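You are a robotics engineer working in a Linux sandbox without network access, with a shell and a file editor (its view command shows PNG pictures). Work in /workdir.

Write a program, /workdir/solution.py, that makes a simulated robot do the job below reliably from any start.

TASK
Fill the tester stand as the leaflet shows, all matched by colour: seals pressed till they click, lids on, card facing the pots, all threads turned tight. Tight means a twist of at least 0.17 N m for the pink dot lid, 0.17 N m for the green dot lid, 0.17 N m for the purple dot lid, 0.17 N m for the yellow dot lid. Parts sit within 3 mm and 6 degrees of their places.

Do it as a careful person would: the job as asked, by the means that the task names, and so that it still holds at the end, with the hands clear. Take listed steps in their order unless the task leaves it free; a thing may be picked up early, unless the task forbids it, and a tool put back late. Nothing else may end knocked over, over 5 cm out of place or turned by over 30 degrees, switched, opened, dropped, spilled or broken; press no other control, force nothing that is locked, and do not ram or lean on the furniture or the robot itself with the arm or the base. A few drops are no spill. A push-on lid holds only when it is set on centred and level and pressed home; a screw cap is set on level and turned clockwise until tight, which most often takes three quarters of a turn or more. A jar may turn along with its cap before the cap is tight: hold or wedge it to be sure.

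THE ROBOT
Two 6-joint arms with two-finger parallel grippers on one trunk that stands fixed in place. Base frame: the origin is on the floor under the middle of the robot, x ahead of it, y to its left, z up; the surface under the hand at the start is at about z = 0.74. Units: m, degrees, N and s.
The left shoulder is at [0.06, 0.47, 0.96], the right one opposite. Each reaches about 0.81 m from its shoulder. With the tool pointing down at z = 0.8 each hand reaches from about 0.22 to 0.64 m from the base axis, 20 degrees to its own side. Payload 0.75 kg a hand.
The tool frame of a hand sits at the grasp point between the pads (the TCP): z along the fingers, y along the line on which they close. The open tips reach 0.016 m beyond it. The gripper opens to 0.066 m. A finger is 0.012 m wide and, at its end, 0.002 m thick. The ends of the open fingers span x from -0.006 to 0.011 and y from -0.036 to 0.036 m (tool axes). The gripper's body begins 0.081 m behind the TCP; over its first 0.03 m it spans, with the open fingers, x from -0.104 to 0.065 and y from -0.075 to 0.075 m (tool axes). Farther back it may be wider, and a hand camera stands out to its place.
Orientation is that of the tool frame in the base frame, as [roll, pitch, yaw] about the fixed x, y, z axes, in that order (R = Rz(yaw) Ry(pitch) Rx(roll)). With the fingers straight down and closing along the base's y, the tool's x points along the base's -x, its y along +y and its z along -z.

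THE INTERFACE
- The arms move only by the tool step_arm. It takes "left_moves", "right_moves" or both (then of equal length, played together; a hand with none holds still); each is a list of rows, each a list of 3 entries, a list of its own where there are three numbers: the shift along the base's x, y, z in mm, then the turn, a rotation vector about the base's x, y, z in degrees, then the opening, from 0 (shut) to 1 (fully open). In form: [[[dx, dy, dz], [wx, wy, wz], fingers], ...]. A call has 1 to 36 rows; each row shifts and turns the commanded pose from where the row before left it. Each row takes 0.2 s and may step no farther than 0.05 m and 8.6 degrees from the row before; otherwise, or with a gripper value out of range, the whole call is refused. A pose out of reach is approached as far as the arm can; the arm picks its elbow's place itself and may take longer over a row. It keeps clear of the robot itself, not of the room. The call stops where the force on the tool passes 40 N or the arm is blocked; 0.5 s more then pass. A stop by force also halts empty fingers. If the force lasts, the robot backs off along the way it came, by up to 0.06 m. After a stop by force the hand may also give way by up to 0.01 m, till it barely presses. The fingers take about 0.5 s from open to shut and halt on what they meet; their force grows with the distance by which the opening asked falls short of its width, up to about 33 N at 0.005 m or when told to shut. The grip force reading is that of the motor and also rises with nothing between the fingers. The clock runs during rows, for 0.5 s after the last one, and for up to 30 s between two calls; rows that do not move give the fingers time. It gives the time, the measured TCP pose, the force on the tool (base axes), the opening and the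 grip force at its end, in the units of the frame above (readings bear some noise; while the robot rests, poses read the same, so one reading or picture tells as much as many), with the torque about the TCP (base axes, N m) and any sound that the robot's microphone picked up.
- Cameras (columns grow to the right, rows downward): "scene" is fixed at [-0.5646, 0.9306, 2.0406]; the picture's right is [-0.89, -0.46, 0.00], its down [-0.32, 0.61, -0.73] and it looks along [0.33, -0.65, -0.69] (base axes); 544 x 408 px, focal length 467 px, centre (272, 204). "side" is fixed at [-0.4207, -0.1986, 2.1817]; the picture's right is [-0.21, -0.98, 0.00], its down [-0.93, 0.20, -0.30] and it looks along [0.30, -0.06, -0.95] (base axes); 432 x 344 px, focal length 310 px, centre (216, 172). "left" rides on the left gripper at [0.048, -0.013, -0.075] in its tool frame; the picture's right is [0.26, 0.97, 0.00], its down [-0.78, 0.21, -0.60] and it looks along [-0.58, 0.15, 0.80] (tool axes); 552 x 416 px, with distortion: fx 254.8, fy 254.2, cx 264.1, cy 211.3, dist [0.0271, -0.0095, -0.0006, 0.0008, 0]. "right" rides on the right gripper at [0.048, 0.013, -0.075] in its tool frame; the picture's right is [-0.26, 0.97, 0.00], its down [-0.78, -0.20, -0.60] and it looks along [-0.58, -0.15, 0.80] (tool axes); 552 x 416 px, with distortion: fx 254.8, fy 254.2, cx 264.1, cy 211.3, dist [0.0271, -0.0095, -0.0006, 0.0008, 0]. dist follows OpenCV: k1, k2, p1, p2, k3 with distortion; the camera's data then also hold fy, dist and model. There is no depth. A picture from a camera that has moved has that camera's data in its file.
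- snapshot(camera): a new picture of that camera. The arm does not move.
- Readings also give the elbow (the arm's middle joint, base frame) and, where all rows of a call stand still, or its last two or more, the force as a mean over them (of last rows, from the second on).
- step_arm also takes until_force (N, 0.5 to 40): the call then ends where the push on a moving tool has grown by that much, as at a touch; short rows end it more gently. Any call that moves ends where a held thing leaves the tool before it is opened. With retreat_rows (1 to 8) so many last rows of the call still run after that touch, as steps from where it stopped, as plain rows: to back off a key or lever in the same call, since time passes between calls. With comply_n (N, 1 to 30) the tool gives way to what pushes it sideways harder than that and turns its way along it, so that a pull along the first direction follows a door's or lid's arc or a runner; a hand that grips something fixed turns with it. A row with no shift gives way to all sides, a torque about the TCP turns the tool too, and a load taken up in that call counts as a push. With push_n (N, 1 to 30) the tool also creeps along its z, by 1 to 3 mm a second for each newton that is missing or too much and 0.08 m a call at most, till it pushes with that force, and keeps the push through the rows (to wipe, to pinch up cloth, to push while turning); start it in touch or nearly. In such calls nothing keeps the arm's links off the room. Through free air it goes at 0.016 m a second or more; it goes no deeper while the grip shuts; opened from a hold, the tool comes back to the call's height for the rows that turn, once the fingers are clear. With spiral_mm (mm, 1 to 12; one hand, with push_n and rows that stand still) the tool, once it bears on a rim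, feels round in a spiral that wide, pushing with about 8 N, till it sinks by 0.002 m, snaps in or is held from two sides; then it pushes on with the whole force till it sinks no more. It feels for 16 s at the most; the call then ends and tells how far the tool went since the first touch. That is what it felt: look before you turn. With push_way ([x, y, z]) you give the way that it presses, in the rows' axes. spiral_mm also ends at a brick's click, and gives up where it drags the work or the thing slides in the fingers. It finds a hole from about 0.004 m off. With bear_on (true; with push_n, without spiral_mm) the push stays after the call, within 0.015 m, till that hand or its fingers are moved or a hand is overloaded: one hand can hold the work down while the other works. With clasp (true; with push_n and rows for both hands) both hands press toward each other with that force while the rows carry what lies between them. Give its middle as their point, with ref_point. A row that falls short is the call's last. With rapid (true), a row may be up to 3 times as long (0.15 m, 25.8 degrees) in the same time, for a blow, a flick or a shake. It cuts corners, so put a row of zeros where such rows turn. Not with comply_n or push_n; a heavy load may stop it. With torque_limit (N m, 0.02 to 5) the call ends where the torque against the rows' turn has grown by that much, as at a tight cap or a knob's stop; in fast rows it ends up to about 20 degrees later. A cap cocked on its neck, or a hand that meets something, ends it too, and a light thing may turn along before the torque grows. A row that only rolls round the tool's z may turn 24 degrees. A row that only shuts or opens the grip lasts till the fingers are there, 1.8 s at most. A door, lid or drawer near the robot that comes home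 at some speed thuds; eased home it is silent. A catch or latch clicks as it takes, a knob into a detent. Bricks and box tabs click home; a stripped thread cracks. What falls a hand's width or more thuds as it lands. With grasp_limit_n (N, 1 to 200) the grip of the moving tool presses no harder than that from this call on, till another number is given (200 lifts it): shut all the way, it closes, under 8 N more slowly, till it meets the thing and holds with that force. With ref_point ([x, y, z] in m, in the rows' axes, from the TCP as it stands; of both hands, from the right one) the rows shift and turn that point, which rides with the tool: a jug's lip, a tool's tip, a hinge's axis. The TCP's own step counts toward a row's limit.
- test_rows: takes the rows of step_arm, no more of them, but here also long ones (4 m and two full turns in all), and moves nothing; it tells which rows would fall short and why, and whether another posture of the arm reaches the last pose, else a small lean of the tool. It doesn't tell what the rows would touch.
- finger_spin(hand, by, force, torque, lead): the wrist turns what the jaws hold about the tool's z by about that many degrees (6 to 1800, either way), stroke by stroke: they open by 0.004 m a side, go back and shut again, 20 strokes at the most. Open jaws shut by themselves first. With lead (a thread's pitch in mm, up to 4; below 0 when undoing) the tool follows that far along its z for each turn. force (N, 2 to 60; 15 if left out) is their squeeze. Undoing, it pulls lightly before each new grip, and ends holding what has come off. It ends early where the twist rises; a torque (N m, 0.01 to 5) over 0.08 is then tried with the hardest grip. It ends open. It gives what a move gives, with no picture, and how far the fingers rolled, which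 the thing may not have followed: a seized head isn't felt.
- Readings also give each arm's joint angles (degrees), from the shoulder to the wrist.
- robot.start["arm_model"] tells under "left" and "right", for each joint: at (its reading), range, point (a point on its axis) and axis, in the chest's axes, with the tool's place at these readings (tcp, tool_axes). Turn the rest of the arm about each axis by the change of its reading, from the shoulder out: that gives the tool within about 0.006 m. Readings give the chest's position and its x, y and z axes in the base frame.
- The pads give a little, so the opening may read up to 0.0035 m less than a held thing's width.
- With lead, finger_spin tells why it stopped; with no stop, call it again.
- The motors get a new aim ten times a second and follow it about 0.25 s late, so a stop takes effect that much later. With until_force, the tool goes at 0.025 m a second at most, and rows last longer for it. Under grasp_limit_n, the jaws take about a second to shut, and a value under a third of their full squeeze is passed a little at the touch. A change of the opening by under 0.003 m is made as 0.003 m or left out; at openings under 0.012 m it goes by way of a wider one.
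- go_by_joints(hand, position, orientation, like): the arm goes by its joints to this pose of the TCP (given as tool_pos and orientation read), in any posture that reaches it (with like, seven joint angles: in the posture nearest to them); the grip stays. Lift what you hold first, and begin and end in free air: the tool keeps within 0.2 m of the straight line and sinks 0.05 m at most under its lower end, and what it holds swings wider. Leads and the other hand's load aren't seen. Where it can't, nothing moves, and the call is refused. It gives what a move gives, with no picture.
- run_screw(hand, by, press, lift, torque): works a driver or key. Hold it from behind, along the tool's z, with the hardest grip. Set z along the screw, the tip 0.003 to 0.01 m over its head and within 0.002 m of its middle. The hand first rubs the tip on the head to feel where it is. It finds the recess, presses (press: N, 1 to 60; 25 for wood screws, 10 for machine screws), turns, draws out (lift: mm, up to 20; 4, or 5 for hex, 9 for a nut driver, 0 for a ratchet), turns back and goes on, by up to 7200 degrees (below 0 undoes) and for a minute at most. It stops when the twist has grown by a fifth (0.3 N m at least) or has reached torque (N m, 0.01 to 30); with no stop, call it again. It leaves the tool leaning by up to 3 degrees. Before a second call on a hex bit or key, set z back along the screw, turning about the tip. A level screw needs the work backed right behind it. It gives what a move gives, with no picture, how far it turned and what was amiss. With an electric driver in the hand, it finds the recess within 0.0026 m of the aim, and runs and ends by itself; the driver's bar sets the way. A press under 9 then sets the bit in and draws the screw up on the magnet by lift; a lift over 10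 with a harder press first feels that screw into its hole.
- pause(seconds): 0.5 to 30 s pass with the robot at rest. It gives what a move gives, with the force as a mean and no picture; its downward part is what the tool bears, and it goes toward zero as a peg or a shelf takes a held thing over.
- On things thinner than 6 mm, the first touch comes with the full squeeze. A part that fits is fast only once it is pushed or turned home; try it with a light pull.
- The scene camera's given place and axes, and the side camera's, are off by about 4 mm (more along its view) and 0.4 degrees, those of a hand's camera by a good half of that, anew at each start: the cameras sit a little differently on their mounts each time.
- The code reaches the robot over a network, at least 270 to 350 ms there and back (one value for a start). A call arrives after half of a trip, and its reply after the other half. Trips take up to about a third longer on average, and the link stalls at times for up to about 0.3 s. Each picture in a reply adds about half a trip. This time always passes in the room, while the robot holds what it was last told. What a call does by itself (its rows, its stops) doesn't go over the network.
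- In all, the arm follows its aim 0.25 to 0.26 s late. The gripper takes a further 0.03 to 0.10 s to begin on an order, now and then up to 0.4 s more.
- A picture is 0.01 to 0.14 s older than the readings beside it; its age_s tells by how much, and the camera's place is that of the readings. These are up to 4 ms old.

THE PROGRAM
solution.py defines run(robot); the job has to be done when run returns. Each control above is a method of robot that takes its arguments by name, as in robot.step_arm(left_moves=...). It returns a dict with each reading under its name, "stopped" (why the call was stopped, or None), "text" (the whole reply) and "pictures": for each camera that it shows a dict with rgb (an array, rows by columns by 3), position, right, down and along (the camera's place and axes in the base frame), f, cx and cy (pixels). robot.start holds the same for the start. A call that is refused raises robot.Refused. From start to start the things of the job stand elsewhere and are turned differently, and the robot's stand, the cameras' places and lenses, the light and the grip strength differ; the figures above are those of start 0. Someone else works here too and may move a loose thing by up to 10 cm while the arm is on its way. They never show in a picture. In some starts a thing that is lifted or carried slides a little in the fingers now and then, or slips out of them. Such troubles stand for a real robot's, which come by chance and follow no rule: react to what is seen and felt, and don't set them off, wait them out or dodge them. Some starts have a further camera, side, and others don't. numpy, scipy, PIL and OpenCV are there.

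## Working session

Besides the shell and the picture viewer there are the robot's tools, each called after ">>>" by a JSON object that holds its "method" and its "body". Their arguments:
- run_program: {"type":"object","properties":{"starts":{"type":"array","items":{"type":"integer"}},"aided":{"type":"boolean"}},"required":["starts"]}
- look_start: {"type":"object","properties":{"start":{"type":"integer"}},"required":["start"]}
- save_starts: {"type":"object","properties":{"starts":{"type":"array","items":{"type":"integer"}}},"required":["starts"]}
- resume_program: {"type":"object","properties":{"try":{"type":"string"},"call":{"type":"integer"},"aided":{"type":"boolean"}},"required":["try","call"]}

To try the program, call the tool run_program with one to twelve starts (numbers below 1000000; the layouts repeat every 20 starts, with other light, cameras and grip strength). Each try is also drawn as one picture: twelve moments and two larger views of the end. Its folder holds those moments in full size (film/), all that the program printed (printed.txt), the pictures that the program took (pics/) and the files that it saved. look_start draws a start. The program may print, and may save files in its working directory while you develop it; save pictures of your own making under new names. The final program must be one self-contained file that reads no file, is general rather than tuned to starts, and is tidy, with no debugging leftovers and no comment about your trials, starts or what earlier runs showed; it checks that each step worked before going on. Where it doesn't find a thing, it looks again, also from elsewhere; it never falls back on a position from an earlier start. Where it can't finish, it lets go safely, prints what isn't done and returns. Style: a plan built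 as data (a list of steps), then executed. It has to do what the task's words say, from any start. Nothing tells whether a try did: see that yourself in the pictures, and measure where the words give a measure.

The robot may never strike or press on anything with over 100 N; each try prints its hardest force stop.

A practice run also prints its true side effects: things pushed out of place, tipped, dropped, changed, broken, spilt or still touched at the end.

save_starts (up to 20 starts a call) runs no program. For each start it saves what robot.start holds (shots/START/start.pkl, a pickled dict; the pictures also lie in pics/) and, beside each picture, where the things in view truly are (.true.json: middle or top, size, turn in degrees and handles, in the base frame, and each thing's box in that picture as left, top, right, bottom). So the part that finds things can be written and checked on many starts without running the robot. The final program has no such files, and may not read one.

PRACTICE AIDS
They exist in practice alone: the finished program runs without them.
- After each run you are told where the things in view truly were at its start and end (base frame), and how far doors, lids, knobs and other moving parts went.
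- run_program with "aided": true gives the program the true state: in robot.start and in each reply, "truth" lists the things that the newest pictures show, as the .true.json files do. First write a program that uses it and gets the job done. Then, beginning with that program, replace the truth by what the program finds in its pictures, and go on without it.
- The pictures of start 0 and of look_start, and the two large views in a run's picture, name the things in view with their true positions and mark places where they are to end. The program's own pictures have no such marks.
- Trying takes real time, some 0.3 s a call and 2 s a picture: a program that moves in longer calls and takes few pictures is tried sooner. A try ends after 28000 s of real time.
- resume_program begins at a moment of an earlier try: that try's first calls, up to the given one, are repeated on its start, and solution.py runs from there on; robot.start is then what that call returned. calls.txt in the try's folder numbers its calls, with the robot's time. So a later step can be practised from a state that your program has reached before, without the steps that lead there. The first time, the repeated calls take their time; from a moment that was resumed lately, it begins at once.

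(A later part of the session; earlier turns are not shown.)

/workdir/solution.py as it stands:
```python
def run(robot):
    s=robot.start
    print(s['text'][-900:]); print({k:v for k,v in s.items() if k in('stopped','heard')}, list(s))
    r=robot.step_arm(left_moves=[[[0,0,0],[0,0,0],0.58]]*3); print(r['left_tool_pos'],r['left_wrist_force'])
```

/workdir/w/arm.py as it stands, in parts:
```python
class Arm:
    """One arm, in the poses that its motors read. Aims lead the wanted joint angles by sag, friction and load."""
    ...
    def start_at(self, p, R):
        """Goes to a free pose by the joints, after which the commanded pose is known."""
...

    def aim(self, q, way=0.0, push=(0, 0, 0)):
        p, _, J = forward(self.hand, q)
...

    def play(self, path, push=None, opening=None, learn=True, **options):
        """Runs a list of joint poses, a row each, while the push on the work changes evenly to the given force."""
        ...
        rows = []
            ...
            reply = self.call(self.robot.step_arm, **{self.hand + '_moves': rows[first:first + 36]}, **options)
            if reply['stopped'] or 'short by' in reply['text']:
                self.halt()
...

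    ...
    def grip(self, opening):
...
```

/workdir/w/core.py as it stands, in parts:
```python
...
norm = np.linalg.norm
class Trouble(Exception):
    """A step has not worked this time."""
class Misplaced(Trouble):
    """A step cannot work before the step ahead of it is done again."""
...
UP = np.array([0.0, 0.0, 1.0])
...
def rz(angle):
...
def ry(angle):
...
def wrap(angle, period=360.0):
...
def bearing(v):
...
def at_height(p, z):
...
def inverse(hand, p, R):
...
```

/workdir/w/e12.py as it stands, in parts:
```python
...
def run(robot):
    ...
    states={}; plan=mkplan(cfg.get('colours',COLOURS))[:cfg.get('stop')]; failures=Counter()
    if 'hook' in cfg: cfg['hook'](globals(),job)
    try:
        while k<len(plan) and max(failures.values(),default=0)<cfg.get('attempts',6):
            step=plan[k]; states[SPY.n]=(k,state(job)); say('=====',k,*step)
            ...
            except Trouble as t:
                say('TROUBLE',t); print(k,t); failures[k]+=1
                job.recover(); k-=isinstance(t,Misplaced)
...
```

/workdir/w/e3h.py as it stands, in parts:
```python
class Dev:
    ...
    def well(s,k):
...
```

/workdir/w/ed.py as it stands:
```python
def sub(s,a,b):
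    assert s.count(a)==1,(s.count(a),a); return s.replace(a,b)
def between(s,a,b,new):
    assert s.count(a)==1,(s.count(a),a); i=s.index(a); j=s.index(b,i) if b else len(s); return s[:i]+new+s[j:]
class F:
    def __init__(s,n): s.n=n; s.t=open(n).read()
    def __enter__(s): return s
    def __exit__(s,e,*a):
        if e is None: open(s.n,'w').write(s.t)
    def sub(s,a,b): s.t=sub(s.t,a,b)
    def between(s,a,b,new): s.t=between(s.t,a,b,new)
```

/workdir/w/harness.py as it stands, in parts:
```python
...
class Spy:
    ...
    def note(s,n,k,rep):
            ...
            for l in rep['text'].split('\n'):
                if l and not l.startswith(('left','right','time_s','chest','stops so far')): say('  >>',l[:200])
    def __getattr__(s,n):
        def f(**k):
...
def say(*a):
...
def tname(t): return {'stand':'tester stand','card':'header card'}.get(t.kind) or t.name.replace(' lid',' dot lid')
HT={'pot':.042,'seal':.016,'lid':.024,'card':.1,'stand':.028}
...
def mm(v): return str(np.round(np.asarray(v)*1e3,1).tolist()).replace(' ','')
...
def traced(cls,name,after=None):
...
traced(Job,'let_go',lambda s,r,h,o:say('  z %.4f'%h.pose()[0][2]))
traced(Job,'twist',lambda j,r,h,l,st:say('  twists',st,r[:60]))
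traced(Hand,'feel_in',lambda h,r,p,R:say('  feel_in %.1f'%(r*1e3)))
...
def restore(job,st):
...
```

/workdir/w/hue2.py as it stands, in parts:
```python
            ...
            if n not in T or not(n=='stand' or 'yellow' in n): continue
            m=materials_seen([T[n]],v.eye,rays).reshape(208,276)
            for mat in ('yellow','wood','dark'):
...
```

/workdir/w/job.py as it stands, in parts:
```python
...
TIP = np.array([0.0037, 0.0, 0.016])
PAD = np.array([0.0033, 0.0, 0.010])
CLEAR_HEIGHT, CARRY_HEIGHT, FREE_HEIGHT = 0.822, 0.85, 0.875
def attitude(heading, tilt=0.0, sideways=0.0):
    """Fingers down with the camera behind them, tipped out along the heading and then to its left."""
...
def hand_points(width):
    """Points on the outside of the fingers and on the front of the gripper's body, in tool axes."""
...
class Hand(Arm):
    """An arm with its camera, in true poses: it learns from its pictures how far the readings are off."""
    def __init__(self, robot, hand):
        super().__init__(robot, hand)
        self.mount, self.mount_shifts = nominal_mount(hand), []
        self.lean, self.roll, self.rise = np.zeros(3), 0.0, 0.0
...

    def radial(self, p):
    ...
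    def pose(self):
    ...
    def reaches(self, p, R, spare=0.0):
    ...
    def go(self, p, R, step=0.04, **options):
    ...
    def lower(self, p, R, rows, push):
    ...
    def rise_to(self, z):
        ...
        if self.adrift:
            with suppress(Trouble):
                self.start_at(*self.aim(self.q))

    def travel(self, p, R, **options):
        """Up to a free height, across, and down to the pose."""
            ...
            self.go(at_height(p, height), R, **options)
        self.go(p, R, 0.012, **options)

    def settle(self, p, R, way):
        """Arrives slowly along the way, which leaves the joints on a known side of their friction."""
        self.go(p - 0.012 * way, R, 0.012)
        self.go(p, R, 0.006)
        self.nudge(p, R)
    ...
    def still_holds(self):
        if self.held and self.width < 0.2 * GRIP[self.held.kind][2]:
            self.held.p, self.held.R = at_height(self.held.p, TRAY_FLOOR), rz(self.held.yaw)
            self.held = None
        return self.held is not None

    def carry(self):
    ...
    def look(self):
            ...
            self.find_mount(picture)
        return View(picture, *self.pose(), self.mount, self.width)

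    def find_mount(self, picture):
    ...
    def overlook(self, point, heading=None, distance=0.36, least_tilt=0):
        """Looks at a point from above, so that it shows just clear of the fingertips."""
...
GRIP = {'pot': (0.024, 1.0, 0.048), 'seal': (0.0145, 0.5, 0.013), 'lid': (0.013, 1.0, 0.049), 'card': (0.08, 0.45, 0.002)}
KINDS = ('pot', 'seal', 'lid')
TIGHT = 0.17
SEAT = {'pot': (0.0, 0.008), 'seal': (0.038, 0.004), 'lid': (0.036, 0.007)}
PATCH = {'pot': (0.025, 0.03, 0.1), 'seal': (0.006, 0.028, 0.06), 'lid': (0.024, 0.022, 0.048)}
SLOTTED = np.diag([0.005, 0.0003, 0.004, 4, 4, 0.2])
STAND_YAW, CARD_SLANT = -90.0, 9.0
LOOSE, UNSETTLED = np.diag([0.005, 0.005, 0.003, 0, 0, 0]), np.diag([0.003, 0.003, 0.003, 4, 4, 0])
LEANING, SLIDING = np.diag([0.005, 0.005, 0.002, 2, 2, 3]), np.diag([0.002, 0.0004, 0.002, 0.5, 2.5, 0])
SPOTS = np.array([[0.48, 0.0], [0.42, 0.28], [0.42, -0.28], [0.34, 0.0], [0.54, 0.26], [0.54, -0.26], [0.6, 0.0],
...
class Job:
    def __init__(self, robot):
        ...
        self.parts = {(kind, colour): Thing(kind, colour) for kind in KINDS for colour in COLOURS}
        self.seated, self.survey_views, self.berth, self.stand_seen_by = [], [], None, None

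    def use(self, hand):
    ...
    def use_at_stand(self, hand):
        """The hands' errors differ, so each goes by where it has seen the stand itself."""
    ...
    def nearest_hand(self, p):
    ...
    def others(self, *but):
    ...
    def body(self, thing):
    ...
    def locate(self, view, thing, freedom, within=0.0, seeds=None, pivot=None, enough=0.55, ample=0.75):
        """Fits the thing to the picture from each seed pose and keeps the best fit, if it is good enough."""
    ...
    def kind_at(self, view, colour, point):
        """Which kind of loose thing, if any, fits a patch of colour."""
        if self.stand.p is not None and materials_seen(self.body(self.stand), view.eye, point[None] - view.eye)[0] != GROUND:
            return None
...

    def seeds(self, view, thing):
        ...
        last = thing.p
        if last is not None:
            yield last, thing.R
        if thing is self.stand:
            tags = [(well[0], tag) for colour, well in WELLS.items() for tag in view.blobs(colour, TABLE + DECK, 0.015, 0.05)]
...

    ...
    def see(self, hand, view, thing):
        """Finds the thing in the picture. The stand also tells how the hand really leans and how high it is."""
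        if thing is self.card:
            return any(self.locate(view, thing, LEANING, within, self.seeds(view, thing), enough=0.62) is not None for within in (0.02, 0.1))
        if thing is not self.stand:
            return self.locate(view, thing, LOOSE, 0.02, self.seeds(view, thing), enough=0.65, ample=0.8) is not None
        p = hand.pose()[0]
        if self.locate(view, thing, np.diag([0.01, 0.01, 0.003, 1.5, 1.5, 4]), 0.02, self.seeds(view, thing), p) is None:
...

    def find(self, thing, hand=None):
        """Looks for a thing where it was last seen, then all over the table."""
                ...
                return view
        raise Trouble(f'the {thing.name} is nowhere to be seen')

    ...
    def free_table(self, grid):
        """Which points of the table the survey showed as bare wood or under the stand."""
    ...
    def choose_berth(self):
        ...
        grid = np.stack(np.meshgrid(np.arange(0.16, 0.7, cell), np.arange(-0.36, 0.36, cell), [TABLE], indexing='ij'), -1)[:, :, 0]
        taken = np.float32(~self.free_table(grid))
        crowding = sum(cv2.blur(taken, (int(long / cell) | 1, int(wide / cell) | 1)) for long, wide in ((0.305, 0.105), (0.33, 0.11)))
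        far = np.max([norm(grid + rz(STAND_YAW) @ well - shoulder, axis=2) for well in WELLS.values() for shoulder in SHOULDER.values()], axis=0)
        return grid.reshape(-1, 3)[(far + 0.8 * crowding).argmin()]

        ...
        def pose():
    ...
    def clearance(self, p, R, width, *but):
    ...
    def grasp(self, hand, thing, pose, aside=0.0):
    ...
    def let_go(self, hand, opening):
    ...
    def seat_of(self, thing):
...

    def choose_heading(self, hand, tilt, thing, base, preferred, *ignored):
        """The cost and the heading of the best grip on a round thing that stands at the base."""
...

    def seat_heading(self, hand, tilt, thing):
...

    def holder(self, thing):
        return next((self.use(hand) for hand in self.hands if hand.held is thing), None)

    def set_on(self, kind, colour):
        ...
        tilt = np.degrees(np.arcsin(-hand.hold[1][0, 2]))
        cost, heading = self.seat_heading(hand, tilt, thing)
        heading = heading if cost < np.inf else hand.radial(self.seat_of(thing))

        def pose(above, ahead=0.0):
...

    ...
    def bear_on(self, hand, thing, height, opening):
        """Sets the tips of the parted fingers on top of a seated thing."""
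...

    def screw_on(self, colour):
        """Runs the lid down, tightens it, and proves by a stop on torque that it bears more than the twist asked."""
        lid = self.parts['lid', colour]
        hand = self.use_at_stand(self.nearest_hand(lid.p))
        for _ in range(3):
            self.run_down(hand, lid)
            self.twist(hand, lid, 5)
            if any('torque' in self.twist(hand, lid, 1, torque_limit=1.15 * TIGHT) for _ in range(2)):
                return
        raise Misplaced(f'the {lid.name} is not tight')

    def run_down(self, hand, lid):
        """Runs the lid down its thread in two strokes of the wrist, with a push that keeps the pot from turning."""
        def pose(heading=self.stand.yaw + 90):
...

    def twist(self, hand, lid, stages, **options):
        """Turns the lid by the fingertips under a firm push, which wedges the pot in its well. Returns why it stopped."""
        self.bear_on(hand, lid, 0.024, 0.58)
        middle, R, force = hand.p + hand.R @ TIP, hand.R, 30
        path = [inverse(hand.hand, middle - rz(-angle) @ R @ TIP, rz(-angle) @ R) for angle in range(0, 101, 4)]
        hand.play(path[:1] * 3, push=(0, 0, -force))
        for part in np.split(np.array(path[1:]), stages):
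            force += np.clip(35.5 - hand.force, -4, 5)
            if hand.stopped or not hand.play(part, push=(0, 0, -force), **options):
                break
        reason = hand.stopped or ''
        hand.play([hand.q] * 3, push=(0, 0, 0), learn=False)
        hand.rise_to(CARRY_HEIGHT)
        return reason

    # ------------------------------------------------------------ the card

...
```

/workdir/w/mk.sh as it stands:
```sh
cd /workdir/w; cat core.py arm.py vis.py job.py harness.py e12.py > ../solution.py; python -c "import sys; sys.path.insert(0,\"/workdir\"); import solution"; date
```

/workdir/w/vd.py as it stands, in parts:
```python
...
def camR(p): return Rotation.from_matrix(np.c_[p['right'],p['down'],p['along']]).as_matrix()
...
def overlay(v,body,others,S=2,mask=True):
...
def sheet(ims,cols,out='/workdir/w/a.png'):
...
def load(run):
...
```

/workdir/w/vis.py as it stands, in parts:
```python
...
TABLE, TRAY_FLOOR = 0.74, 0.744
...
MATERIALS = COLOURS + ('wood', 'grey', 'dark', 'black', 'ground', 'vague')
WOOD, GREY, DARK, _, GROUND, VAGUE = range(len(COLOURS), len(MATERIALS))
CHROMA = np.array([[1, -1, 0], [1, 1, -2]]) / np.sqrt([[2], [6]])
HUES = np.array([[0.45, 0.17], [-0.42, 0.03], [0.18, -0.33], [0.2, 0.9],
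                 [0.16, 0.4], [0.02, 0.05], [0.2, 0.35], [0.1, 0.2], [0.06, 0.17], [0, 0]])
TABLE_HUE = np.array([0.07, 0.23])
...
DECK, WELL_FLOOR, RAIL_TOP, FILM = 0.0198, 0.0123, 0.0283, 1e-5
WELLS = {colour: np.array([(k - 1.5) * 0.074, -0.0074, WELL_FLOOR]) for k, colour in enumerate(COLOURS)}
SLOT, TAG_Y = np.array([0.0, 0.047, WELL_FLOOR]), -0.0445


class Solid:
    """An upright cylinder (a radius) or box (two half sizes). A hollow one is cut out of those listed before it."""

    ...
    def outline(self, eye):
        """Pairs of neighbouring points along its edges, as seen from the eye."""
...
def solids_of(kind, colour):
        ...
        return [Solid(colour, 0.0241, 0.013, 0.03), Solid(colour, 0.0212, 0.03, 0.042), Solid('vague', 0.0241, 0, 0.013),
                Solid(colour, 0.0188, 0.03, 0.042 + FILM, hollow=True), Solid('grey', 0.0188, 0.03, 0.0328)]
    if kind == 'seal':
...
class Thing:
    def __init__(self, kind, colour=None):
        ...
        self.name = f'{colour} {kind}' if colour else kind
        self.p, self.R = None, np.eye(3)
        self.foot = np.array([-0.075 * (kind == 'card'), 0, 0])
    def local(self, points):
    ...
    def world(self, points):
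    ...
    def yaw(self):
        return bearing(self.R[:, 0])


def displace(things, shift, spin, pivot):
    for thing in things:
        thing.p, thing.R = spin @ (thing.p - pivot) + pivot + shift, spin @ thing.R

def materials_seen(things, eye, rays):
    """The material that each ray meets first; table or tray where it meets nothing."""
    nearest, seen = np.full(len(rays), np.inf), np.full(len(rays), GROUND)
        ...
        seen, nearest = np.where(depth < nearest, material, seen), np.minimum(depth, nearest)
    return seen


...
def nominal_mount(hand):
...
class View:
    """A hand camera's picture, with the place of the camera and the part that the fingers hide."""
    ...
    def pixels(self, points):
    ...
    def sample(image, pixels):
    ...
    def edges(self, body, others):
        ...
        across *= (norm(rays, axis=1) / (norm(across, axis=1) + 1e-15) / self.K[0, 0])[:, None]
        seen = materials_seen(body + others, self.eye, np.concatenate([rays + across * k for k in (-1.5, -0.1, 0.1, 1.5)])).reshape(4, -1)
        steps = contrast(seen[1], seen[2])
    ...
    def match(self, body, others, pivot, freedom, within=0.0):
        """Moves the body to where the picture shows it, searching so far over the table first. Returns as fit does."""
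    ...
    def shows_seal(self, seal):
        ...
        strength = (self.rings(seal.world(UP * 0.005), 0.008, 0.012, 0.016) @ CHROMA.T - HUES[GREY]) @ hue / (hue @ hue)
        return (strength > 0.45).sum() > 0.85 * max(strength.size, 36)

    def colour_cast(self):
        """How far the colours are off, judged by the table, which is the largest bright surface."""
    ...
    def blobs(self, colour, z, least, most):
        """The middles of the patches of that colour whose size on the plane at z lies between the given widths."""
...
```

```bash
cd /workdir/w; cat > _e.py <<'E'
from ed import *
with F('vis.py') as f:
    f.sub('''[0.18, -0.33], [0.2, 0.9],
                 [0.16, 0.4],''','''[0.18, -0.33], [0.16, 0.73],
                 [0.14, 0.35],''')
    f.sub("(strength > 0.45).sum()","(strength > 0.52).sum()")
    f.sub("Solid('grey', 0.0188, 0.03, 0.0328)]","Solid('grey', 0.0188, 0.03, 0.0328), Solid(colour, 0.0241, -FILM, 0)]")
    f.sub("self.p, self.R = None, np.eye(3)","self.p, self.R, self.astray = None, np.eye(3), False")
    f.sub('''        return bearing(self.R[:, 0])
''','''        return bearing(self.R[:, 0])

    def lowest(self):
        return min(self.world(solid.outline(UP))[..., 2].min() for solid in self.solids)
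''')
    f.sub('''def materials_seen(things, eye, rays):
    """The material that each ray meets first; table or tray where it meets nothing."""''','''def first_hits(things, eye, rays):
    """The material that each ray meets first (table or tray where it meets nothing), and after how many of its lengths."""''')
    f.sub("    return seen\n","    return seen, nearest\n")
    f.sub("seen = materials_seen(body + others, self.eye, np.concatenate([rays + across * k for k in (-1.5, -0.1, 0.1, 1.5)])).reshape(4, -1)",
          "seen = first_hits(body + others, self.eye, np.concatenate([rays + across * k for k in (-1.5, -0.1, 0.1, 1.5)]))[0].reshape(4, -1)")
    f.sub('''SLOT, TAG_Y = np.array([0.0, 0.047, WELL_FLOOR]), -0.0445
''','''SLOT, TAG_Y = np.array([0.0, 0.047, WELL_FLOOR]), -0.0445
PATCH = {'pot': (0.025, 0.03, 0.1), 'seal': (0.006, 0.028, 0.06), 'lid': (0.024, 0.022, 0.048)}
POSTURES = [rz(heading) @ ry(tilt) for tilt, count in ((0, 1), (20, 8), (42, 12), (66, 16), (90, 18), (145, 8), (180, 1))
            for heading in np.arange(count) * 360 / count]
''')
    f.t=f.t.rstrip('\n')+'''

    def guesses(self, thing, others):
        """Poses, best first, in which a thing that may lie any way up would cover a stray patch of its colour."""
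        colour, labels, guess, found = MATERIALS.index(thing.colour), self.labels(), Thing(thing.kind, thing.colour), []
        steps = np.linspace(-0.048, 0.048, 41)
        for middle in self.blobs(thing.colour, TABLE + 0.03, 0.018, 0.14):
            rays = middle - self.eye + np.array([[x, y, 0] for x in steps for y in steps]) @ self.axes.T
            shown, visible = (self.sample(np.float32(mask), self.pixels(self.eye + rays[None]))[0] > 0.5 for mask in (labels == colour, labels >= 0))
            known, depth = first_hits(others, self.eye, rays)
            rays, shown, depth = (values[visible & (known != colour)] for values in (rays, shown, depth))
            for guess.R, level in itertools.product(POSTURES, (0.0, 0.02, 0.045)) if shown.sum() > 40 else ():
                ray = rays[shown].mean(0)
                for _ in range(2):
                    guess.p = self.eye + ray * (TABLE + level + 0.018 - self.eye[2]) / min(ray[2], -0.05) - guess.R[:, 2] * PATCH[thing.kind][0]
                    seen, near = first_hits([guess], self.eye, rays)
                    covered = np.isin(seen, (colour, VAGUE)) & (near < depth + 0.03)
                    ray = ray + rays[shown].mean(0) - rays[covered if covered.any() else shown].mean(0)
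                found.append(((covered & shown).sum() / (covered | shown).sum(), guess.p, guess.R))
        return [pose for overlap, *pose in sorted(found, key=lambda entry: -entry[0])[:10] if overlap > 0.5]
'''
with F('job.py') as f:
    f.sub("PATCH = {'pot': (0.025, 0.03, 0.1), 'seal': (0.006, 0.028, 0.06), 'lid': (0.024, 0.022, 0.048)}\n","")
    f.sub("materials_seen(self.body(self.stand), view.eye, point[None] - view.eye)[0] != GROUND","first_hits(self.body(self.stand), view.eye, point[None] - view.eye)[0][0] != GROUND")
E
python _e.py; sed -i 's/materials_seen(\[T\[n\]\],v.eye,rays)/first_hits([T[n]],v.eye,rays)[0]/' hue2.py; cat > g1.py <<'E'
from vd import *
import json
def pic(run,n):
    f=glob.glob('/workdir/runs/%03d_start%s/pics/%03d_*.png'%(int(run.split('_')[0]),run.split('_')[1],n))[0]; d=json.load(open(f[:-3]+'json')); d['rgb']=cv2.imread(f)[:,:,::-1].copy(); h=f.split('_')[-1][:-4]
    m=nominal_mount(h); R=camR(d)@m[1].T; return View(d,np.array(d['position'])-R@m[0],R,m,.066)
ims=[]
for run,n,col in(('29_110',112,'green'),('29_110',116,'green'),('29_110',118,'green'),('29_111',185,'yellow'),('29_111',188,'yellow'),('29_111',191,'yellow')):
    v=pic(run,n); t=Thing('pot',col); t0=time.time(); G=v.guesses(t,[]); t1=time.time(); out=[]
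    for t.p,t.R in G:
        m,s=v.match([t],[],t.p+t.R[:,2]*.02,np.diag([.008]*3+[12]*3),.008); out.append((s,t.p,t.R))
    print(run,n,'%.1fs %.1fs'%(t1-t0,time.time()-t1),[('%.2f'%s,int(np.degrees(np.arccos(R[2,2]))),int(1e3*(p+R[:,2]*.021)[2])) for s,p,R in out])
    if out: s,t.p,t.R=max(out,key=lambda o:o[0]); u=v.pixels(t.p+t.R[:,2]*.02).astype(int); im=overlay(v,[t],[],3,False); im=cv2.copyMakeBorder(im,200,200,200,200,0); ims.append(im[3*u[1]:3*u[1]+400,3*u[0]:3*u[0]+400])
sheet(ims,3)
E
python g1.py
```

```text
29_110 112 0.6s 0.0s []
29_110 116 1.2s 0.2s [('1.00', 19, 764), ('0.95', 21, 770), ('0.97', 19, 761), ('0.99', 20, 765), ('0.96', 21, 769), ('1.00', 19, 763)]
29_110 118 1.1s 0.3s [('0.97', 19, 765), ('0.94', 21, 771), ('0.96', 18, 763), ('0.96', 20, 766), ('0.93', 22, 773), ('0.98', 19, 764), ('0.94', 21, 771), ('0.93', 21, 771), ('0.97', 20, 765), ('0.94', 20, 770)]
29_111 185 1.0s 0.2s [('0.83', 3, 778), ('0.70', 9, 776), ('0.81', 2, 778), ('0.88', 3, 778), ('0.74', 4, 779), ('0.60', 8, 774), ('0.84', 3, 778)]
29_111 188 2.5s 0.3s [('0.15', 73, 753), ('0.22', 68, 754), ('0.30', 90, 758), ('0.34', 89, 757), ('0.90', 4, 779), ('0.86', 2, 791), ('0.16', 72, 754), ('0.25', 41, 749), ('0.16', 73, 755), ('0.81', 6, 771)]
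29_111 191 2.4s 0.2s [('0.75', 10, 760), ('0.83', 3, 778), ('0.31', 93, 755), ('0.30', 91, 757), ('0.30', 38, 751), ('0.29', 39, 752), ('0.30', 84, 756)]
```

```bash
cd /workdir/w; cat > _e.py <<'E'
from ed import *
with F('arm.py') as f:
    f.sub('''            if reply['stopped'] or 'short by' in reply['text']:''','''            gave_way = norm(push) > 20 and self.force < 8
            if self.stopped or gave_way or 'short by' in reply['text']:''')
    f.sub('''    def aim(self''','''    def regain(self):
        """Makes the commanded pose known again; the hand has to be in free air."""
        with suppress(Trouble):
            self.start_at(*self.aim(self.q))

    def aim(self''')
with F('job.py') as f:
    f.sub('''            with suppress(Trouble):
                self.start_at(*self.aim(self.q))
''','''            self.regain()
''')
    f.sub('''        self.go(p, R, 0.012, **options)

    def settle''','''        self.go(p, R, 0.012, **options)
        if norm(p - self.pose()[0]) > 0.012:
            self.regain()
            self.go(p, R, 0.012)

    def settle''')
    f.sub("self.mount, self.mount_shifts = nominal_mount(hand), []","self.mount, self.mount_shifts, self.cast = nominal_mount(hand), [], None")
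    f.sub('''        return View(picture, *self.pose(), self.mount, self.width)
''','''        if self.cast is None:
            self.cast = View(picture, *self.pose(), self.mount, self.width).colour_cast()
        return View(picture, *self.pose(), self.mount, self.width, self.cast)
''')
    f.sub('''            self.held.p, self.held.R = at_height(self.held.p, TRAY_FLOOR), rz(self.held.yaw)
''','''            self.held.p, self.held.R, self.held.astray = at_height(self.held.p, TRAY_FLOOR), rz(self.held.yaw), True
''')
    f.sub("LOOSE, UNSETTLED = np.diag([0.005, 0.005, 0.003, 0, 0, 0]), np.diag([0.003, 0.003, 0.003, 4, 4, 0])",
          "LOOSE, UNSETTLED = np.diag([0.005, 0.005, 0.003, 0, 0, 0]), np.diag([0.003, 0.003, 0.003, 4, 4, 0])\nTUMBLED = np.diag([0.008, 0.008, 0.008, 12, 12, 12])")
    f.sub('''self.seated, self.survey_views, self.berth, self.stand_seen_by = [], [], None, None''',
          '''self.seated, self.survey_views, self.pick_ups = [], [], Counter()
        self.berth, self.free_spots, self.stand_seen_by = None, None, None''')
    f.sub('''        if thing is not self.stand:
            return self.locate(''','''        if thing is not self.stand:
            return (thing.astray and self.see_astray(view, thing)) or self.locate(''')
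    f.sub("thing, LOOSE, 0.02, self.seeds(view, thing), enough=0.65, ample=0.8) is not None","\n                thing, LOOSE, 0.02, self.seeds(view, thing), enough=0.65, ample=0.8) is not None")
    f.sub("self.locate(view, \n                thing, LOOSE","self.locate(\n                view, thing, LOOSE")
    f.sub('''    def find(self, thing, hand=None):''','''    def see_astray(self, view, thing):
        """Finds a round thing that may have fallen, and may lie at any height and any way up."""
        seeds = [(thing.p, thing.R)] * (thing.p is not None) + view.guesses(thing, self.others(thing))
        return self.locate(view, thing, TUMBLED, 0.008, seeds, enough=0.62, ample=0.95) is not None

    def find(self, thing, hand=None):''')
    f.sub('''        raise Trouble(f'the {thing.name} is nowhere to be seen')''','''        thing.astray = True
        raise Trouble(f'the {thing.name} is nowhere to be seen')''')
    f.sub('''        if last is not None:
            yield last, thing.R
''','''        if last is not None:
            yield (at_height(last, TRAY_FLOOR), np.eye(3)) if thing.kind in KINDS else (last, thing.R)
''')
    f.sub('''        taken = np.float32(~self.free_table(grid))
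''','''        taken = np.float32(~self.free_table(grid))
        self.free_spots = grid[::10, ::10][cv2.blur(taken, (23, 23))[::10, ::10] < 0.1]
''')
    f.between("    def choose_heading(","    def holder(",'''    def best_grip(self, hand, tilt, thing, base, axes, preferred, *ignored):
        """The cost and the attitude of the best grip on a round thing at this pose, at a tilt from its axis."""
        height, opening, _ = GRIP[thing.kind]
        options = [(np.inf, None)]
        for heading in range(0, 360, 10):
            R = axes @ attitude(heading, tilt)
            p = base + axes[:, 2] * height - R @ PAD
            if R[2, 2] < -0.6 and hand.reaches(p, R, 0.004) and hand.reaches(at_height(p, CARRY_HEIGHT), R, 0.004):
                room = min(self.clearance(p, R, 0.066 * opening, *ignored), p[2] + (hand_points(0.066 * opening) @ R[2]).min() - TABLE)
                options.append((abs(wrap(bearing(-R[:, 0]) - preferred)) / 40 + 3 * (1 + R[2, 2]) + 1000 * max(0, 0.003 - room), R))
        return min(options, key=lambda option: option[0])

    def seat_grip(self, hand, tilt, thing):
        own = [self.parts[kind, thing.colour] for kind in KINDS]
        return self.best_grip(hand, tilt, thing, self.seat_of(thing), self.stand.R, self.stand.yaw + 90, *own)

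    def take(self, thing, tilts, later_cost, limit):
        """Takes a round thing by the grip that costs least, with what the tilt costs later. Returns the hand, if any does."""
        choices = [(limit, None, None)]
        for hand, tilt in itertools.product(self.hands, tilts):
            later = later_cost(hand, tilt)
            if later < limit:
                cost, R = self.best_grip(hand, tilt, thing, thing.p, thing.R, hand.radial(thing.p), thing)
                choices.append((cost + later, hand, R))
        _, hand, R = min(choices, key=lambda choice: choice[0])
        if hand:
            self.grasp(hand, thing, lambda: (thing.world(UP * GRIP[thing.kind][0]) - R @ PAD, R))
        return hand

    def pick_up(self, thing):
        """Takes a round thing so that it can be set on its seat, if need be after setting it down afresh."""
        self.pick_ups[thing] += 1
        thing.astray |= self.pick_ups[thing] > 2
        for _ in range(3):
            if thing.astray and thing not in self.seated:
                self.find(thing)
                looker = self.use(self.nearest_hand(thing.p))
                view = looker.overlook(thing.p, distance=0.2)
                if view:
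                    self.see(looker, view, thing)
            hand = self.take(thing, range(0, 46, 3), lambda hand, tilt: tilt / 7 + self.seat_grip(hand, tilt, thing)[0], 25)
            if hand:
                return hand
            self.set_upright(thing)
        raise Trouble(f'the {thing.name} does not stay upright')

    def set_upright(self, thing):
        """Takes a thing any way it can, and sets it down on the free table as upright as the hand allows."""
        hand = self.take(thing, range(0, 181, 10), lambda hand, tilt: tilt / 20, 40)
        if not hand:
            raise Trouble(f'no hand can take the {thing.name}')
        tilt = np.clip(bearing(-hand.hold[1][[2, 0], 2]) % 270, 15, 50)
        places = []
        for spot in self.free_spots:
            cost, R = self.best_grip(hand, tilt, thing, spot + UP * 0.004, np.eye(3), hand.radial(spot), thing)
            crowded = any(norm(other.local(spot) / (other.solids[0].half + 0.045), np.inf) < 1 for other in self.others(thing))
            places.append((cost + 10 * crowded + 15 * norm(spot[:2] - [0.42, 0]), spot, R))
        cost, spot, R = min(places, key=lambda place: place[0], default=(np.inf, None, None))
        if cost == np.inf:
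            raise Trouble(f'there is no room to set the {thing.name} down')
        hand.travel(at_height(spot - R @ PAD, CARRY_HEIGHT), R)
        hand.carry()
        p = hand.pose()[0] - UP * (thing.lowest() - TABLE)
        hand.go(p + UP * 0.008, R, 0.012)
        hand.lower(p, R, 4, 2)
        self.let_go(hand, 1.0)
        hand.go(p - 0.05 * R[:, 2], R, 0.012)
        thing.astray = True

''')
    f.sub('''        cost, heading = self.seat_heading(hand, tilt, thing)
        heading = heading if cost < np.inf else hand.radial(self.seat_of(thing))
''','''        cost, grip = self.seat_grip(hand, tilt, thing)
        heading = bearing(-grip[:, 0]) if cost < np.inf else hand.radial(self.seat_of(thing))
''')
    f.between("    def screw_on(","    def run_down(",'''    def screw_on(self, colour):
        """Runs the lid down, tightens it, and proves by a stop on torque that it bears the twist asked."""
        lid = self.parts['lid', colour]
        hand = self.use_at_stand(self.nearest_hand(lid.p))
        for proofs in ((1.2, 1.05), (1.05, 1.0)):
            self.run_down(hand, lid)
            for proof in proofs:
                self.twist(hand, lid, 4)
                if 'torque' in self.twist(hand, lid, 1, torque_limit=proof * TIGHT):
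                    return
        raise Misplaced(f'the {lid.name} is not tight')

''')
    f.between("    def twist(","    # ------------------------------------------------------------ the card",'''    def twist(self, hand, lid, stages, **options):
        """Turns the lid by the fingertips under a firm, slanting push that wedges the pot in its well. Returns why it stopped."""
        self.bear_on(hand, lid, 0.024, 0.58)
        middle, R, way, force = hand.p + hand.R @ TIP, hand.R, rz(hand.radial(lid.p)) @ [0.22, 0, -0.975], 28
        path = [inverse(hand.hand, middle - rz(-angle) @ R @ TIP, rz(-angle) @ R) for angle in np.linspace(0, 40 + 10 * stages, 5 * stages + 1 + 7 * (stages == 1))]
        for part, limits in [(path[:1] * 3, {}), (path[:1] * 2, {})] + [(part, options) for part in np.split(np.array(path[1:]), stages)]:
            if not hand.play(part, push=force * way, **limits):
                break
            force += np.clip(0.8 * (34.5 - hand.force), -4, 6)
        reason = hand.stopped or ''
        hand.play([hand.q] * 3, push=(0, 0, 0), learn=False)
        hand.rise_to(CARRY_HEIGHT)
        return reason

''')
E
python _e.py; sh mk.sh
```

```text
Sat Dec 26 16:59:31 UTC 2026
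```

```bash
cd /workdir/w; cat > _e.py <<'E'
from ed import *
with F('job.py') as f:
    f.sub("tilt = np.clip(bearing(-hand.hold[1][[2, 0], 2]) % 270, 15, 50)","tilt = min(np.degrees(np.arccos(-hand.hold[1][2, 2])), 50)")
    f.sub('''        if last is not None:
            yield (at_height(last, TRAY_FLOOR), np.eye(3)) if thing.kind in KINDS else (last, thing.R)
''','''        if last is not None and not thing.astray:
            yield last, thing.R
''')
    f.sub('''        thing.astray = True
        raise Trouble(f'the {thing.name} is nowhere''','''        thing.astray = thing.kind in KINDS
        raise Trouble(f'the {thing.name} is nowhere''')
    f.sub("self.twist(hand, lid, 4)","self.twist(hand, lid, 80, 4)")
    f.sub("self.twist(hand, lid, 1, torque","self.twist(hand, lid, 48, 1, torque")
    f.sub("def twist(self, hand, lid, stages, **options):","def twist(self, hand, lid, sweep, stages, **options):")
    f.sub("np.linspace(0, 40 + 10 * stages, 5 * stages + 1 + 7 * (stages == 1))","range(0, sweep + 1, 4)")
with F('harness.py') as f:
    f.sub("traced(Job,'twist',lambda j,r,h,l,st:say('  twists',st,r[:60]))","""traced(Job,'twist',lambda j,r,h,l,sw,st:say('  twists',st,r[:60]))
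def pose_(t):
    r=SPY.tr.get(tname(t)); return 'est c%s t%d'%(mm(t.p+t.R[:,2]*HT[t.kind]/2),np.degrees(np.arccos(np.clip(t.R[2,2],-1,1))))+(' true c%s t%d'%(mm(r['centre']),r['tilt']) if r else '')
traced(Job,'see_astray',lambda j,r,v,t:say('  astray',t.name,r,pose_(t)))
traced(Job,'set_upright',lambda j,r,t:say('  set_upright',t.name,pose_(t)))
_grasp=Job.grasp
def grasp(j,h,t,pose,**k):
    R=pose()[1]; say('  grasp',t.name,h.hand,'hand tilt %d tau %d'%(np.degrees(np.arccos(-R[2,2])),np.degrees(np.arccos(np.clip(-R[:,2]@t.R[:,2],-1,1)))),pose_(t)); _grasp(j,h,t,pose,**k)
Job.grasp=grasp
import random
DROPS={}; ARM=[None]
_travel=Hand.travel
def travel(h,p,R,**k):
    if h.held and DROPS.get(h.held.name,0)>0 and norm((p-h.pose()[0])[:2])>0.08:
        DROPS[h.held.name]-=1; ARM[0]=random.choices([0,1,2],[.12,.73,.15])[0]
    try: _travel(h,p,R,**k)
    finally: ARM[0]=None
Hand.travel=travel
_call=Arm.call
def call(a,control,**k):
    key=a.hand+'_moves'
    if ARM[0] is not None and key in k:
        ARM[0]-=1
        if ARM[0]<0:
            ARM[0]=None; rows=k[key]; n=random.randrange(len(rows)); o=min(1,a.width/.066+.15)
            rows=rows[:n]+[[r[0],r[1],o] for r in rows[n:n+3]]; _call(a,control,**{key:rows+[[[0,0,0],[0,0,0],o]]})
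            rep=_call(a,control,**{key:[[[0,0,0],[0,0,0],0.0]]*4}); a.stopped=rep['stopped']='stopped: injected drop'; say('DROP',a.held.name,n,len(k[key]),pose_(a.held)); return rep
    return _call(a,control,**k)
Arm.call=call""")
    f.sub("say('  >>',l[:200])","say('  >>',l[:200])\n                elif 'short' in l or 'measured' in l: say('  >>',l[:200])")
with F('e12.py') as f:
    f.sub("    if 'hook' in cfg","    DROPS.update(cfg.get('drops',{})); plan=cfg['edit'](plan) if 'edit' in cfg else plan\n    if 'hook' in cfg")
    f.sub("while k<len(plan) and","while k<len(plan) and SPY.n<cfg.get('calls',1000) and")
    f.sub("say('TROUBLE',t); print(k,t); failures","say('TROUBLE',t); failures")
E
python _e.py; cat > cfg.py <<'E'
import random
drops={c+' pot':2 for c in ('pink','green','purple','yellow')}
def edit(plan): return plan[:6]+[s for s in plan[6:-2] if s[-1] in('pink','purple')]
drops.update({'pink seal':1,'purple seal':1,'purple lid':1})
calls=640
E
sh mk.sh; python - <<'E'
import sys; sys.path.insert(0,'/workdir')
from solution import *
import solution as S,time
# offline check of planning for fallen things
class R_:
    start=pickle.load(open('/workdir/shots/3/start.pkl','rb')); Refused=KeyError
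    def __init__(s): pass
S.SPY=Spy(R_()); job=Job(S.SPY); st=pickle.load(open('/workdir/runs/028_start19/states.pkl','rb')); k,s=st[sorted(st)[4]]; print(k); restore(job,s)
t=job.parts['pot','green']; S.Job.grasp=lambda j,h,t,pose:print('   ',h.hand,'hand tilt %d tau %d'%(np.degrees(np.arccos(-pose()[1][2,2])),np.degrees(np.arccos(np.clip(-pose()[1][:,2]@t.R[:,2],-1,1)))),round(bearing(-pose()[1][:,0])))
for p,tilt in(([.354,.352,.744],0),([.38,.18,.748],20),([.42,.1,.764],90),([.42,.1,.782],180)):
  for az in (0,90,180,270)[:1+3*(0<tilt<180)]:
    t.p,t.R=np.array(p),rz(az)@ry(tilt); t0=time.time(); print(p,tilt,az)
    job.take(t, range(0, 46, 3), lambda hand, tilt: tilt / 7 + job.seat_grip(hand, tilt, t)[0], 25) or print('   upright:') or job.take(t, range(0, 181, 10), lambda hand, tilt: tilt / 20, 40); print('    %.1fs'%(time.time()-t0))
E
rm -f trace.txt
```

```text
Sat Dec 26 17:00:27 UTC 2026
3
[0.354, 0.352, 0.744] 0 0
    left hand tilt 0 tau 0 -20
    0.8s
[0.38, 0.18, 0.748] 20 0
    left hand tilt 20 tau 0 -42
    0.9s
[0.38, 0.18, 0.748] 20 90
    left hand tilt 20 tau 0 -38
    0.8s
[0.38, 0.18, 0.748] 20 180
    left hand tilt 20 tau 0 -21
    0.8s
[0.38, 0.18, 0.748] 20 270
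    left hand tilt 20 tau 0 -38
    0.9s
[0.42, 0.1, 0.764] 90 0
   upright:
    left hand tilt 35 tau 59 -11
    0.6s
[0.42, 0.1, 0.764] 90 90
    left hand tilt 50 tau 39 90
    0.5s
[0.42, 0.1, 0.764] 90 180
    left hand tilt 47 tau 42 180
    0.6s
[0.42, 0.1, 0.764] 90 270
    right hand tilt 45 tau 45 -80
    0.5s
[0.42, 0.1, 0.782] 180 0
   upright:
    left hand tilt 20 tau 159 -50
    0.7s
```

```bash
cd /workdir/w; ls; cat cfg.py; wc -l core.py arm.py vis.py job.py main.py harness.py e12.py; ls /workdir | head -50
```

```text
_e.py
a.png
arm.py
arm_v4.py
b.png
ba.py
ba2.py
ba3.pkl
base.py
c.png
cfg.py
core.py
dev.py
devfit.py
e1.py
e10.py
e11.py
e12.py
e2.py
e3.py
e3h.py
e4.py
e5.py
e6.py
e7.py
e8.py
e9.py
ed.py
fing.pkl
fing.py
fing2.py
fing3.py
fit.py
g1.py
harness.py
hs.py
hue.pkl
hue.py
hue2.py
job.py
job_v1.py
job_v2.py
job_v3.py
job_v4.py
kin.py
lag.py
lay.py
left0.png
left1.png
lg.py
lib.py
main.py
mask_left.png
mask_right.png
mk.sh
mkf.sh
mont.py
ns.py
ns2.py
ns3.py
ns4.py
p.py
pl.py
plot.py
pv.py
rd.py
rel.py
right0.png
right1.png
s1.py
s2.py
scene0.png
scene1.png
sv.py
t.py
t1.py
t2.py
t3.py
t4.py
t5.py
t6.py
t7.py
t8.py
t9.py
tq.pkl
tq.py
tq2.py
truth.py
tw.py
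tw2.py
vd.py
vis.py
vis_v1.py
vt.py
x1.py
import random
drops={c+' pot':2 for c in ('pink','green','purple','yellow')}
def edit(plan): return plan[:6]+[s for s in plan[6:-2] if s[-1] in('pink','purple')]
drops.update({'pink seal':1,'purple seal':1,'purple lid':1})
calls=640
   88 core.py
  109 arm.py
  332 vis.py
  821 job.py
   34 main.py
  123 harness.py
   22 e12.py
 1529 total
pics
runs
shots
solution.py
start0
w
```

```bash
cd /workdir/w; cat core.py arm.py
```

```text
"""Fills the tester stand: pots, seals and lids matched by colour, then the header card.

The stand is first drawn to a place where both arms reach all its wells. Every thing is found by fitting its shape
to the pictures of the hand cameras. PLAN, at the end of the file, lists the steps; run() works through them.
"""
import itertools
from collections import Counter, namedtuple
from contextlib import suppress

import cv2
import numpy as np
from scipy.spatial.transform import Rotation

norm = np.linalg.norm


class Trouble(Exception):
    """A step has not worked this time."""


class Misplaced(Trouble):
    """A step cannot work before the step ahead of it is done again."""


# ---------------------------------------------------------------- the arms

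DOWN = np.diag([-1.0, 1.0, -1.0])
UP = np.array([0.0, 0.0, 1.0])
SHOULDER = {'left': np.array([0.06, 0.47, 0.96]), 'right': np.array([0.06, -0.47, 0.96])}
UPPER_ARM, FOREARM, HAND = np.array([0.06, 0.0, 0.3]), 0.3, 0.2
JOINT_STIFFNESS = np.radians([43, 265, 227, 10, 37, 10.4])


def turn(vector):
    return Rotation.from_rotvec(vector, degrees=True).as_matrix()


def rz(angle):
    return turn([0, 0, angle])


def ry(angle):
    return turn([0, angle, 0])


def rotvec(R):
    return Rotation.from_matrix(R).as_rotvec(degrees=True)


def wrap(angle, period=360.0):
    return (angle + period / 2) % period - period / 2


def bearing(v):
    return np.degrees(np.arctan2(v[1], v[0]))


def at_height(p, z):
    return np.array([p[0], p[1], z])


def forward(hand, q):
    """Tool position, tool axes and Jacobian (per degree) at the joint angles q."""
    R0 = rz(q[0])
    R1 = R0 @ ry(q[1])
    R2 = R1 @ ry(q[2])
    R3 = R2 @ rz(q[3])
    R4 = R3 @ ry(q[4])
    R5 = R4 @ rz(q[5])
    base = SHOULDER[hand]
    elbow = base + R1 @ UPPER_ARM
    wrist = elbow + R2[:, 2] * FOREARM
    p = wrist + R5[:, 2] * HAND
    axes = [(base, R0[:, 2]), (base, R0[:, 1]), (elbow, R1[:, 1]), (elbow, R2[:, 2]), (wrist, R3[:, 1]), (wrist, R4[:, 2])]
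    J = np.array([np.r_[np.cross(a, p - o), a] for o, a in axes]).T * np.pi / 180
    return p, R5, J


def inverse(hand, p, R):
    w = p - HAND * R[:, 2] - SHOULDER[hand]
    upper = norm(UPPER_ARM)
    d = min(norm(w), upper + FOREARM - 1e-4)
    line = np.degrees(np.arctan2(np.hypot(w[0], w[1]), w[2]))
    shoulder = line - np.degrees(np.arccos((upper ** 2 + d * d - FOREARM ** 2) / (2 * upper * d)) + np.arctan2(UPPER_ARM[0], UPPER_ARM[2]))
    forearm = line + np.degrees(np.arccos((FOREARM ** 2 + d * d - upper ** 2) / (2 * FOREARM * d)))
    M = (rz(bearing(w)) @ ry(forearm)).T @ R
    return np.array([bearing(w), shoulder, forearm - shoulder, bearing(M[:2, 2]),
                     np.degrees(np.arccos(np.clip(M[2, 2], -1, 1))), bearing([-M[2, 0], M[2, 1]])])


class Arm:
    """One arm, in the poses that its motors read. Aims lead the wanted joint angles by sag, friction and load."""

    def __init__(self, robot, hand):
        self.robot, self.hand = robot, hand
        self.bias, self.way, self.push = np.zeros((2, 6)), np.zeros(6), np.zeros(3)
        self.sounds = ''
        self.read(robot.start)
        self.opening = min(self.width / 0.066, 1.0)
        self.command, self.adrift = None, True

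    def read(self, reply):
        hand = self.hand
        self.stopped = reply.get('stopped')
        self.p = np.array(reply[hand + '_tool_pos'])
        self.joints = [float(angle) for angle in reply[hand + '_joint angles']]
        q = np.delete(self.joints, 2)
        q *= [-1, 1, 1, -1, 1, -1] if hand == 'left' else 1
        p, _, J = forward(hand, q)
        self.q = q + np.linalg.pinv(J[:3]) @ (self.p - p)
        self.R = forward(hand, self.q)[1]
        self.width = reply[hand + '_gripper_width']
        self.sounds += reply.get('heard') or ''
        self.force = norm(reply[hand + '_wrist_force'])

    def call(self, control, **arguments):
        try:
            reply = control(**arguments)
        except self.robot.Refused as refusal:
            self.halt()
            raise Trouble(f'the {self.hand} arm refused a move: {refusal}') from refusal
        self.read(reply)
        return reply

    def start_at(self, p, R):
        """Goes to a free pose by the joints, after which the commanded pose is known."""
        angles = Rotation.from_matrix(R).as_euler('xyz', degrees=True)
        self.call(self.robot.go_by_joints, hand=self.hand, position=p.tolist(), orientation=angles.tolist(), like=self.joints)
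        self.command, self.adrift = (p, R), False

    def halt(self):
        """After a stop, the commanded pose is known only roughly."""
        self.command, self.adrift, self.push = self.aim(self.q), True, np.zeros(3)

    def regain(self):
        """Makes the commanded pose known again; the hand has to be in free air."""
        with suppress(Trouble):
            self.start_at(*self.aim(self.q))

    def aim(self, q, way=0.0, push=(0, 0, 0)):
        p, _, J = forward(self.hand, q)
        out = norm((p - SHOULDER[self.hand])[:2])
        sag = np.array([0, -2.2 * out, -0.6, 0, 0, 0])
        friction = np.array([0.22, 0.2 + out, 0.45, 0.1, 0.11, 0.25]) * way
        bias = (self.bias[0] * (1 - way) + self.bias[1] * (1 + way)) / 2
        return forward(self.hand, q + sag + friction + bias + np.degrees(J[:3].T @ push) / JOINT_STIFFNESS)[:2]

    def play(self, path, push=None, opening=None, learn=True, **options):
        """Runs a list of joint poses, a row each, while the push on the work changes evenly to the given force."""
        push = self.push if push is None else np.array(push, float)
        self.opening = self.opening if opening is None else opening
        poses, last, way = [], self.q, np.zeros(6)
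        for k, q in enumerate(path, 1):
            moving = np.abs(q - last) > 0.03
            way, last = np.where(moving, np.sign(q - last), way), np.where(moving, q, last)
            poses.append(self.aim(q, np.where(way, way, 0.6 * self.way), self.push + (push - self.push) * k / len(path)))
        self.way, self.push = np.where(way, way, self.way), push
        rows = []
        for p, R in poses:
            shift, spin = p - self.command[0], rotvec(R @ self.command[1].T)
            rolling = norm(shift) < 1e-6 and norm(np.cross(spin, R[:, 2])) < 1e-3
            parts = int(max(norm(shift) / 0.049, norm(spin) / (23.5 if rolling else 8.5))) + 1
            rows += [[(1000 * shift / parts).tolist(), (spin / parts).tolist(), float(self.opening)]] * parts
            self.command = (p, R)
        for first in range(0, len(rows), 36):
            reply = self.call(self.robot.step_arm, **{self.hand + '_moves': rows[first:first + 36]}, **options)
            gave_way = norm(push) > 20 and self.force < 8
            if self.stopped or gave_way or 'short by' in reply['text']:
                self.halt()
                return False
        if learn and not push.any():
            self.bias = np.clip(self.bias + 0.4 * (way == [[-1], [1]]) * (path[-1] - self.q), -0.7, 0.7)
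        return True

    def move(self, p, R, step=0.04, **options):
        """Moves along a straight line; the wrist rolls the way that its range allows."""
        goal = inverse(self.hand, p, R)
        count = int(max(norm(p - self.p) / step, abs(goal[5] - self.q[5] - goal[0] + self.q[0]) / 7.5, norm(rotvec(R @ self.R.T)) / 7.5)) + 1
        path = [inverse(self.hand, self.p + (p - self.p) * t, forward(self.hand, self.q + (goal - self.q) * t)[1])
                for t in np.arange(1, count + 1) / count]
        return self.play(path, **options)

    def trim(self, poses, joints, lever, **options):
        """Small moves of the point at the lever (tool axes) by few joints, which the friction upsets least."""
        weight = np.array([1, 1, 1 in joints, 0.002, 0.002, 0.05])
        J = forward(self.hand, self.q)[2]
        J[:3] += np.cross(J[3:].T, self.R @ lever).T
        solver = np.linalg.pinv(J * weight[:, None] * np.isin(range(6), joints)) * weight
        changes = [solver @ np.r_[p - self.p + (R - self.R) @ lever, np.radians(rotvec(R @ self.R.T))] for p, R in poses]
        return self.play([self.q + change * (np.abs(change) > 0.06) for change in changes], **options)

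    def grip(self, opening):
        self.opening = opening
        self.call(self.robot.step_arm, **{self.hand + '_moves': [[[0, 0, 0], [0, 0, 0], float(opening)]] * 4})
        if self.stopped:
            self.halt()
        return self.width
```

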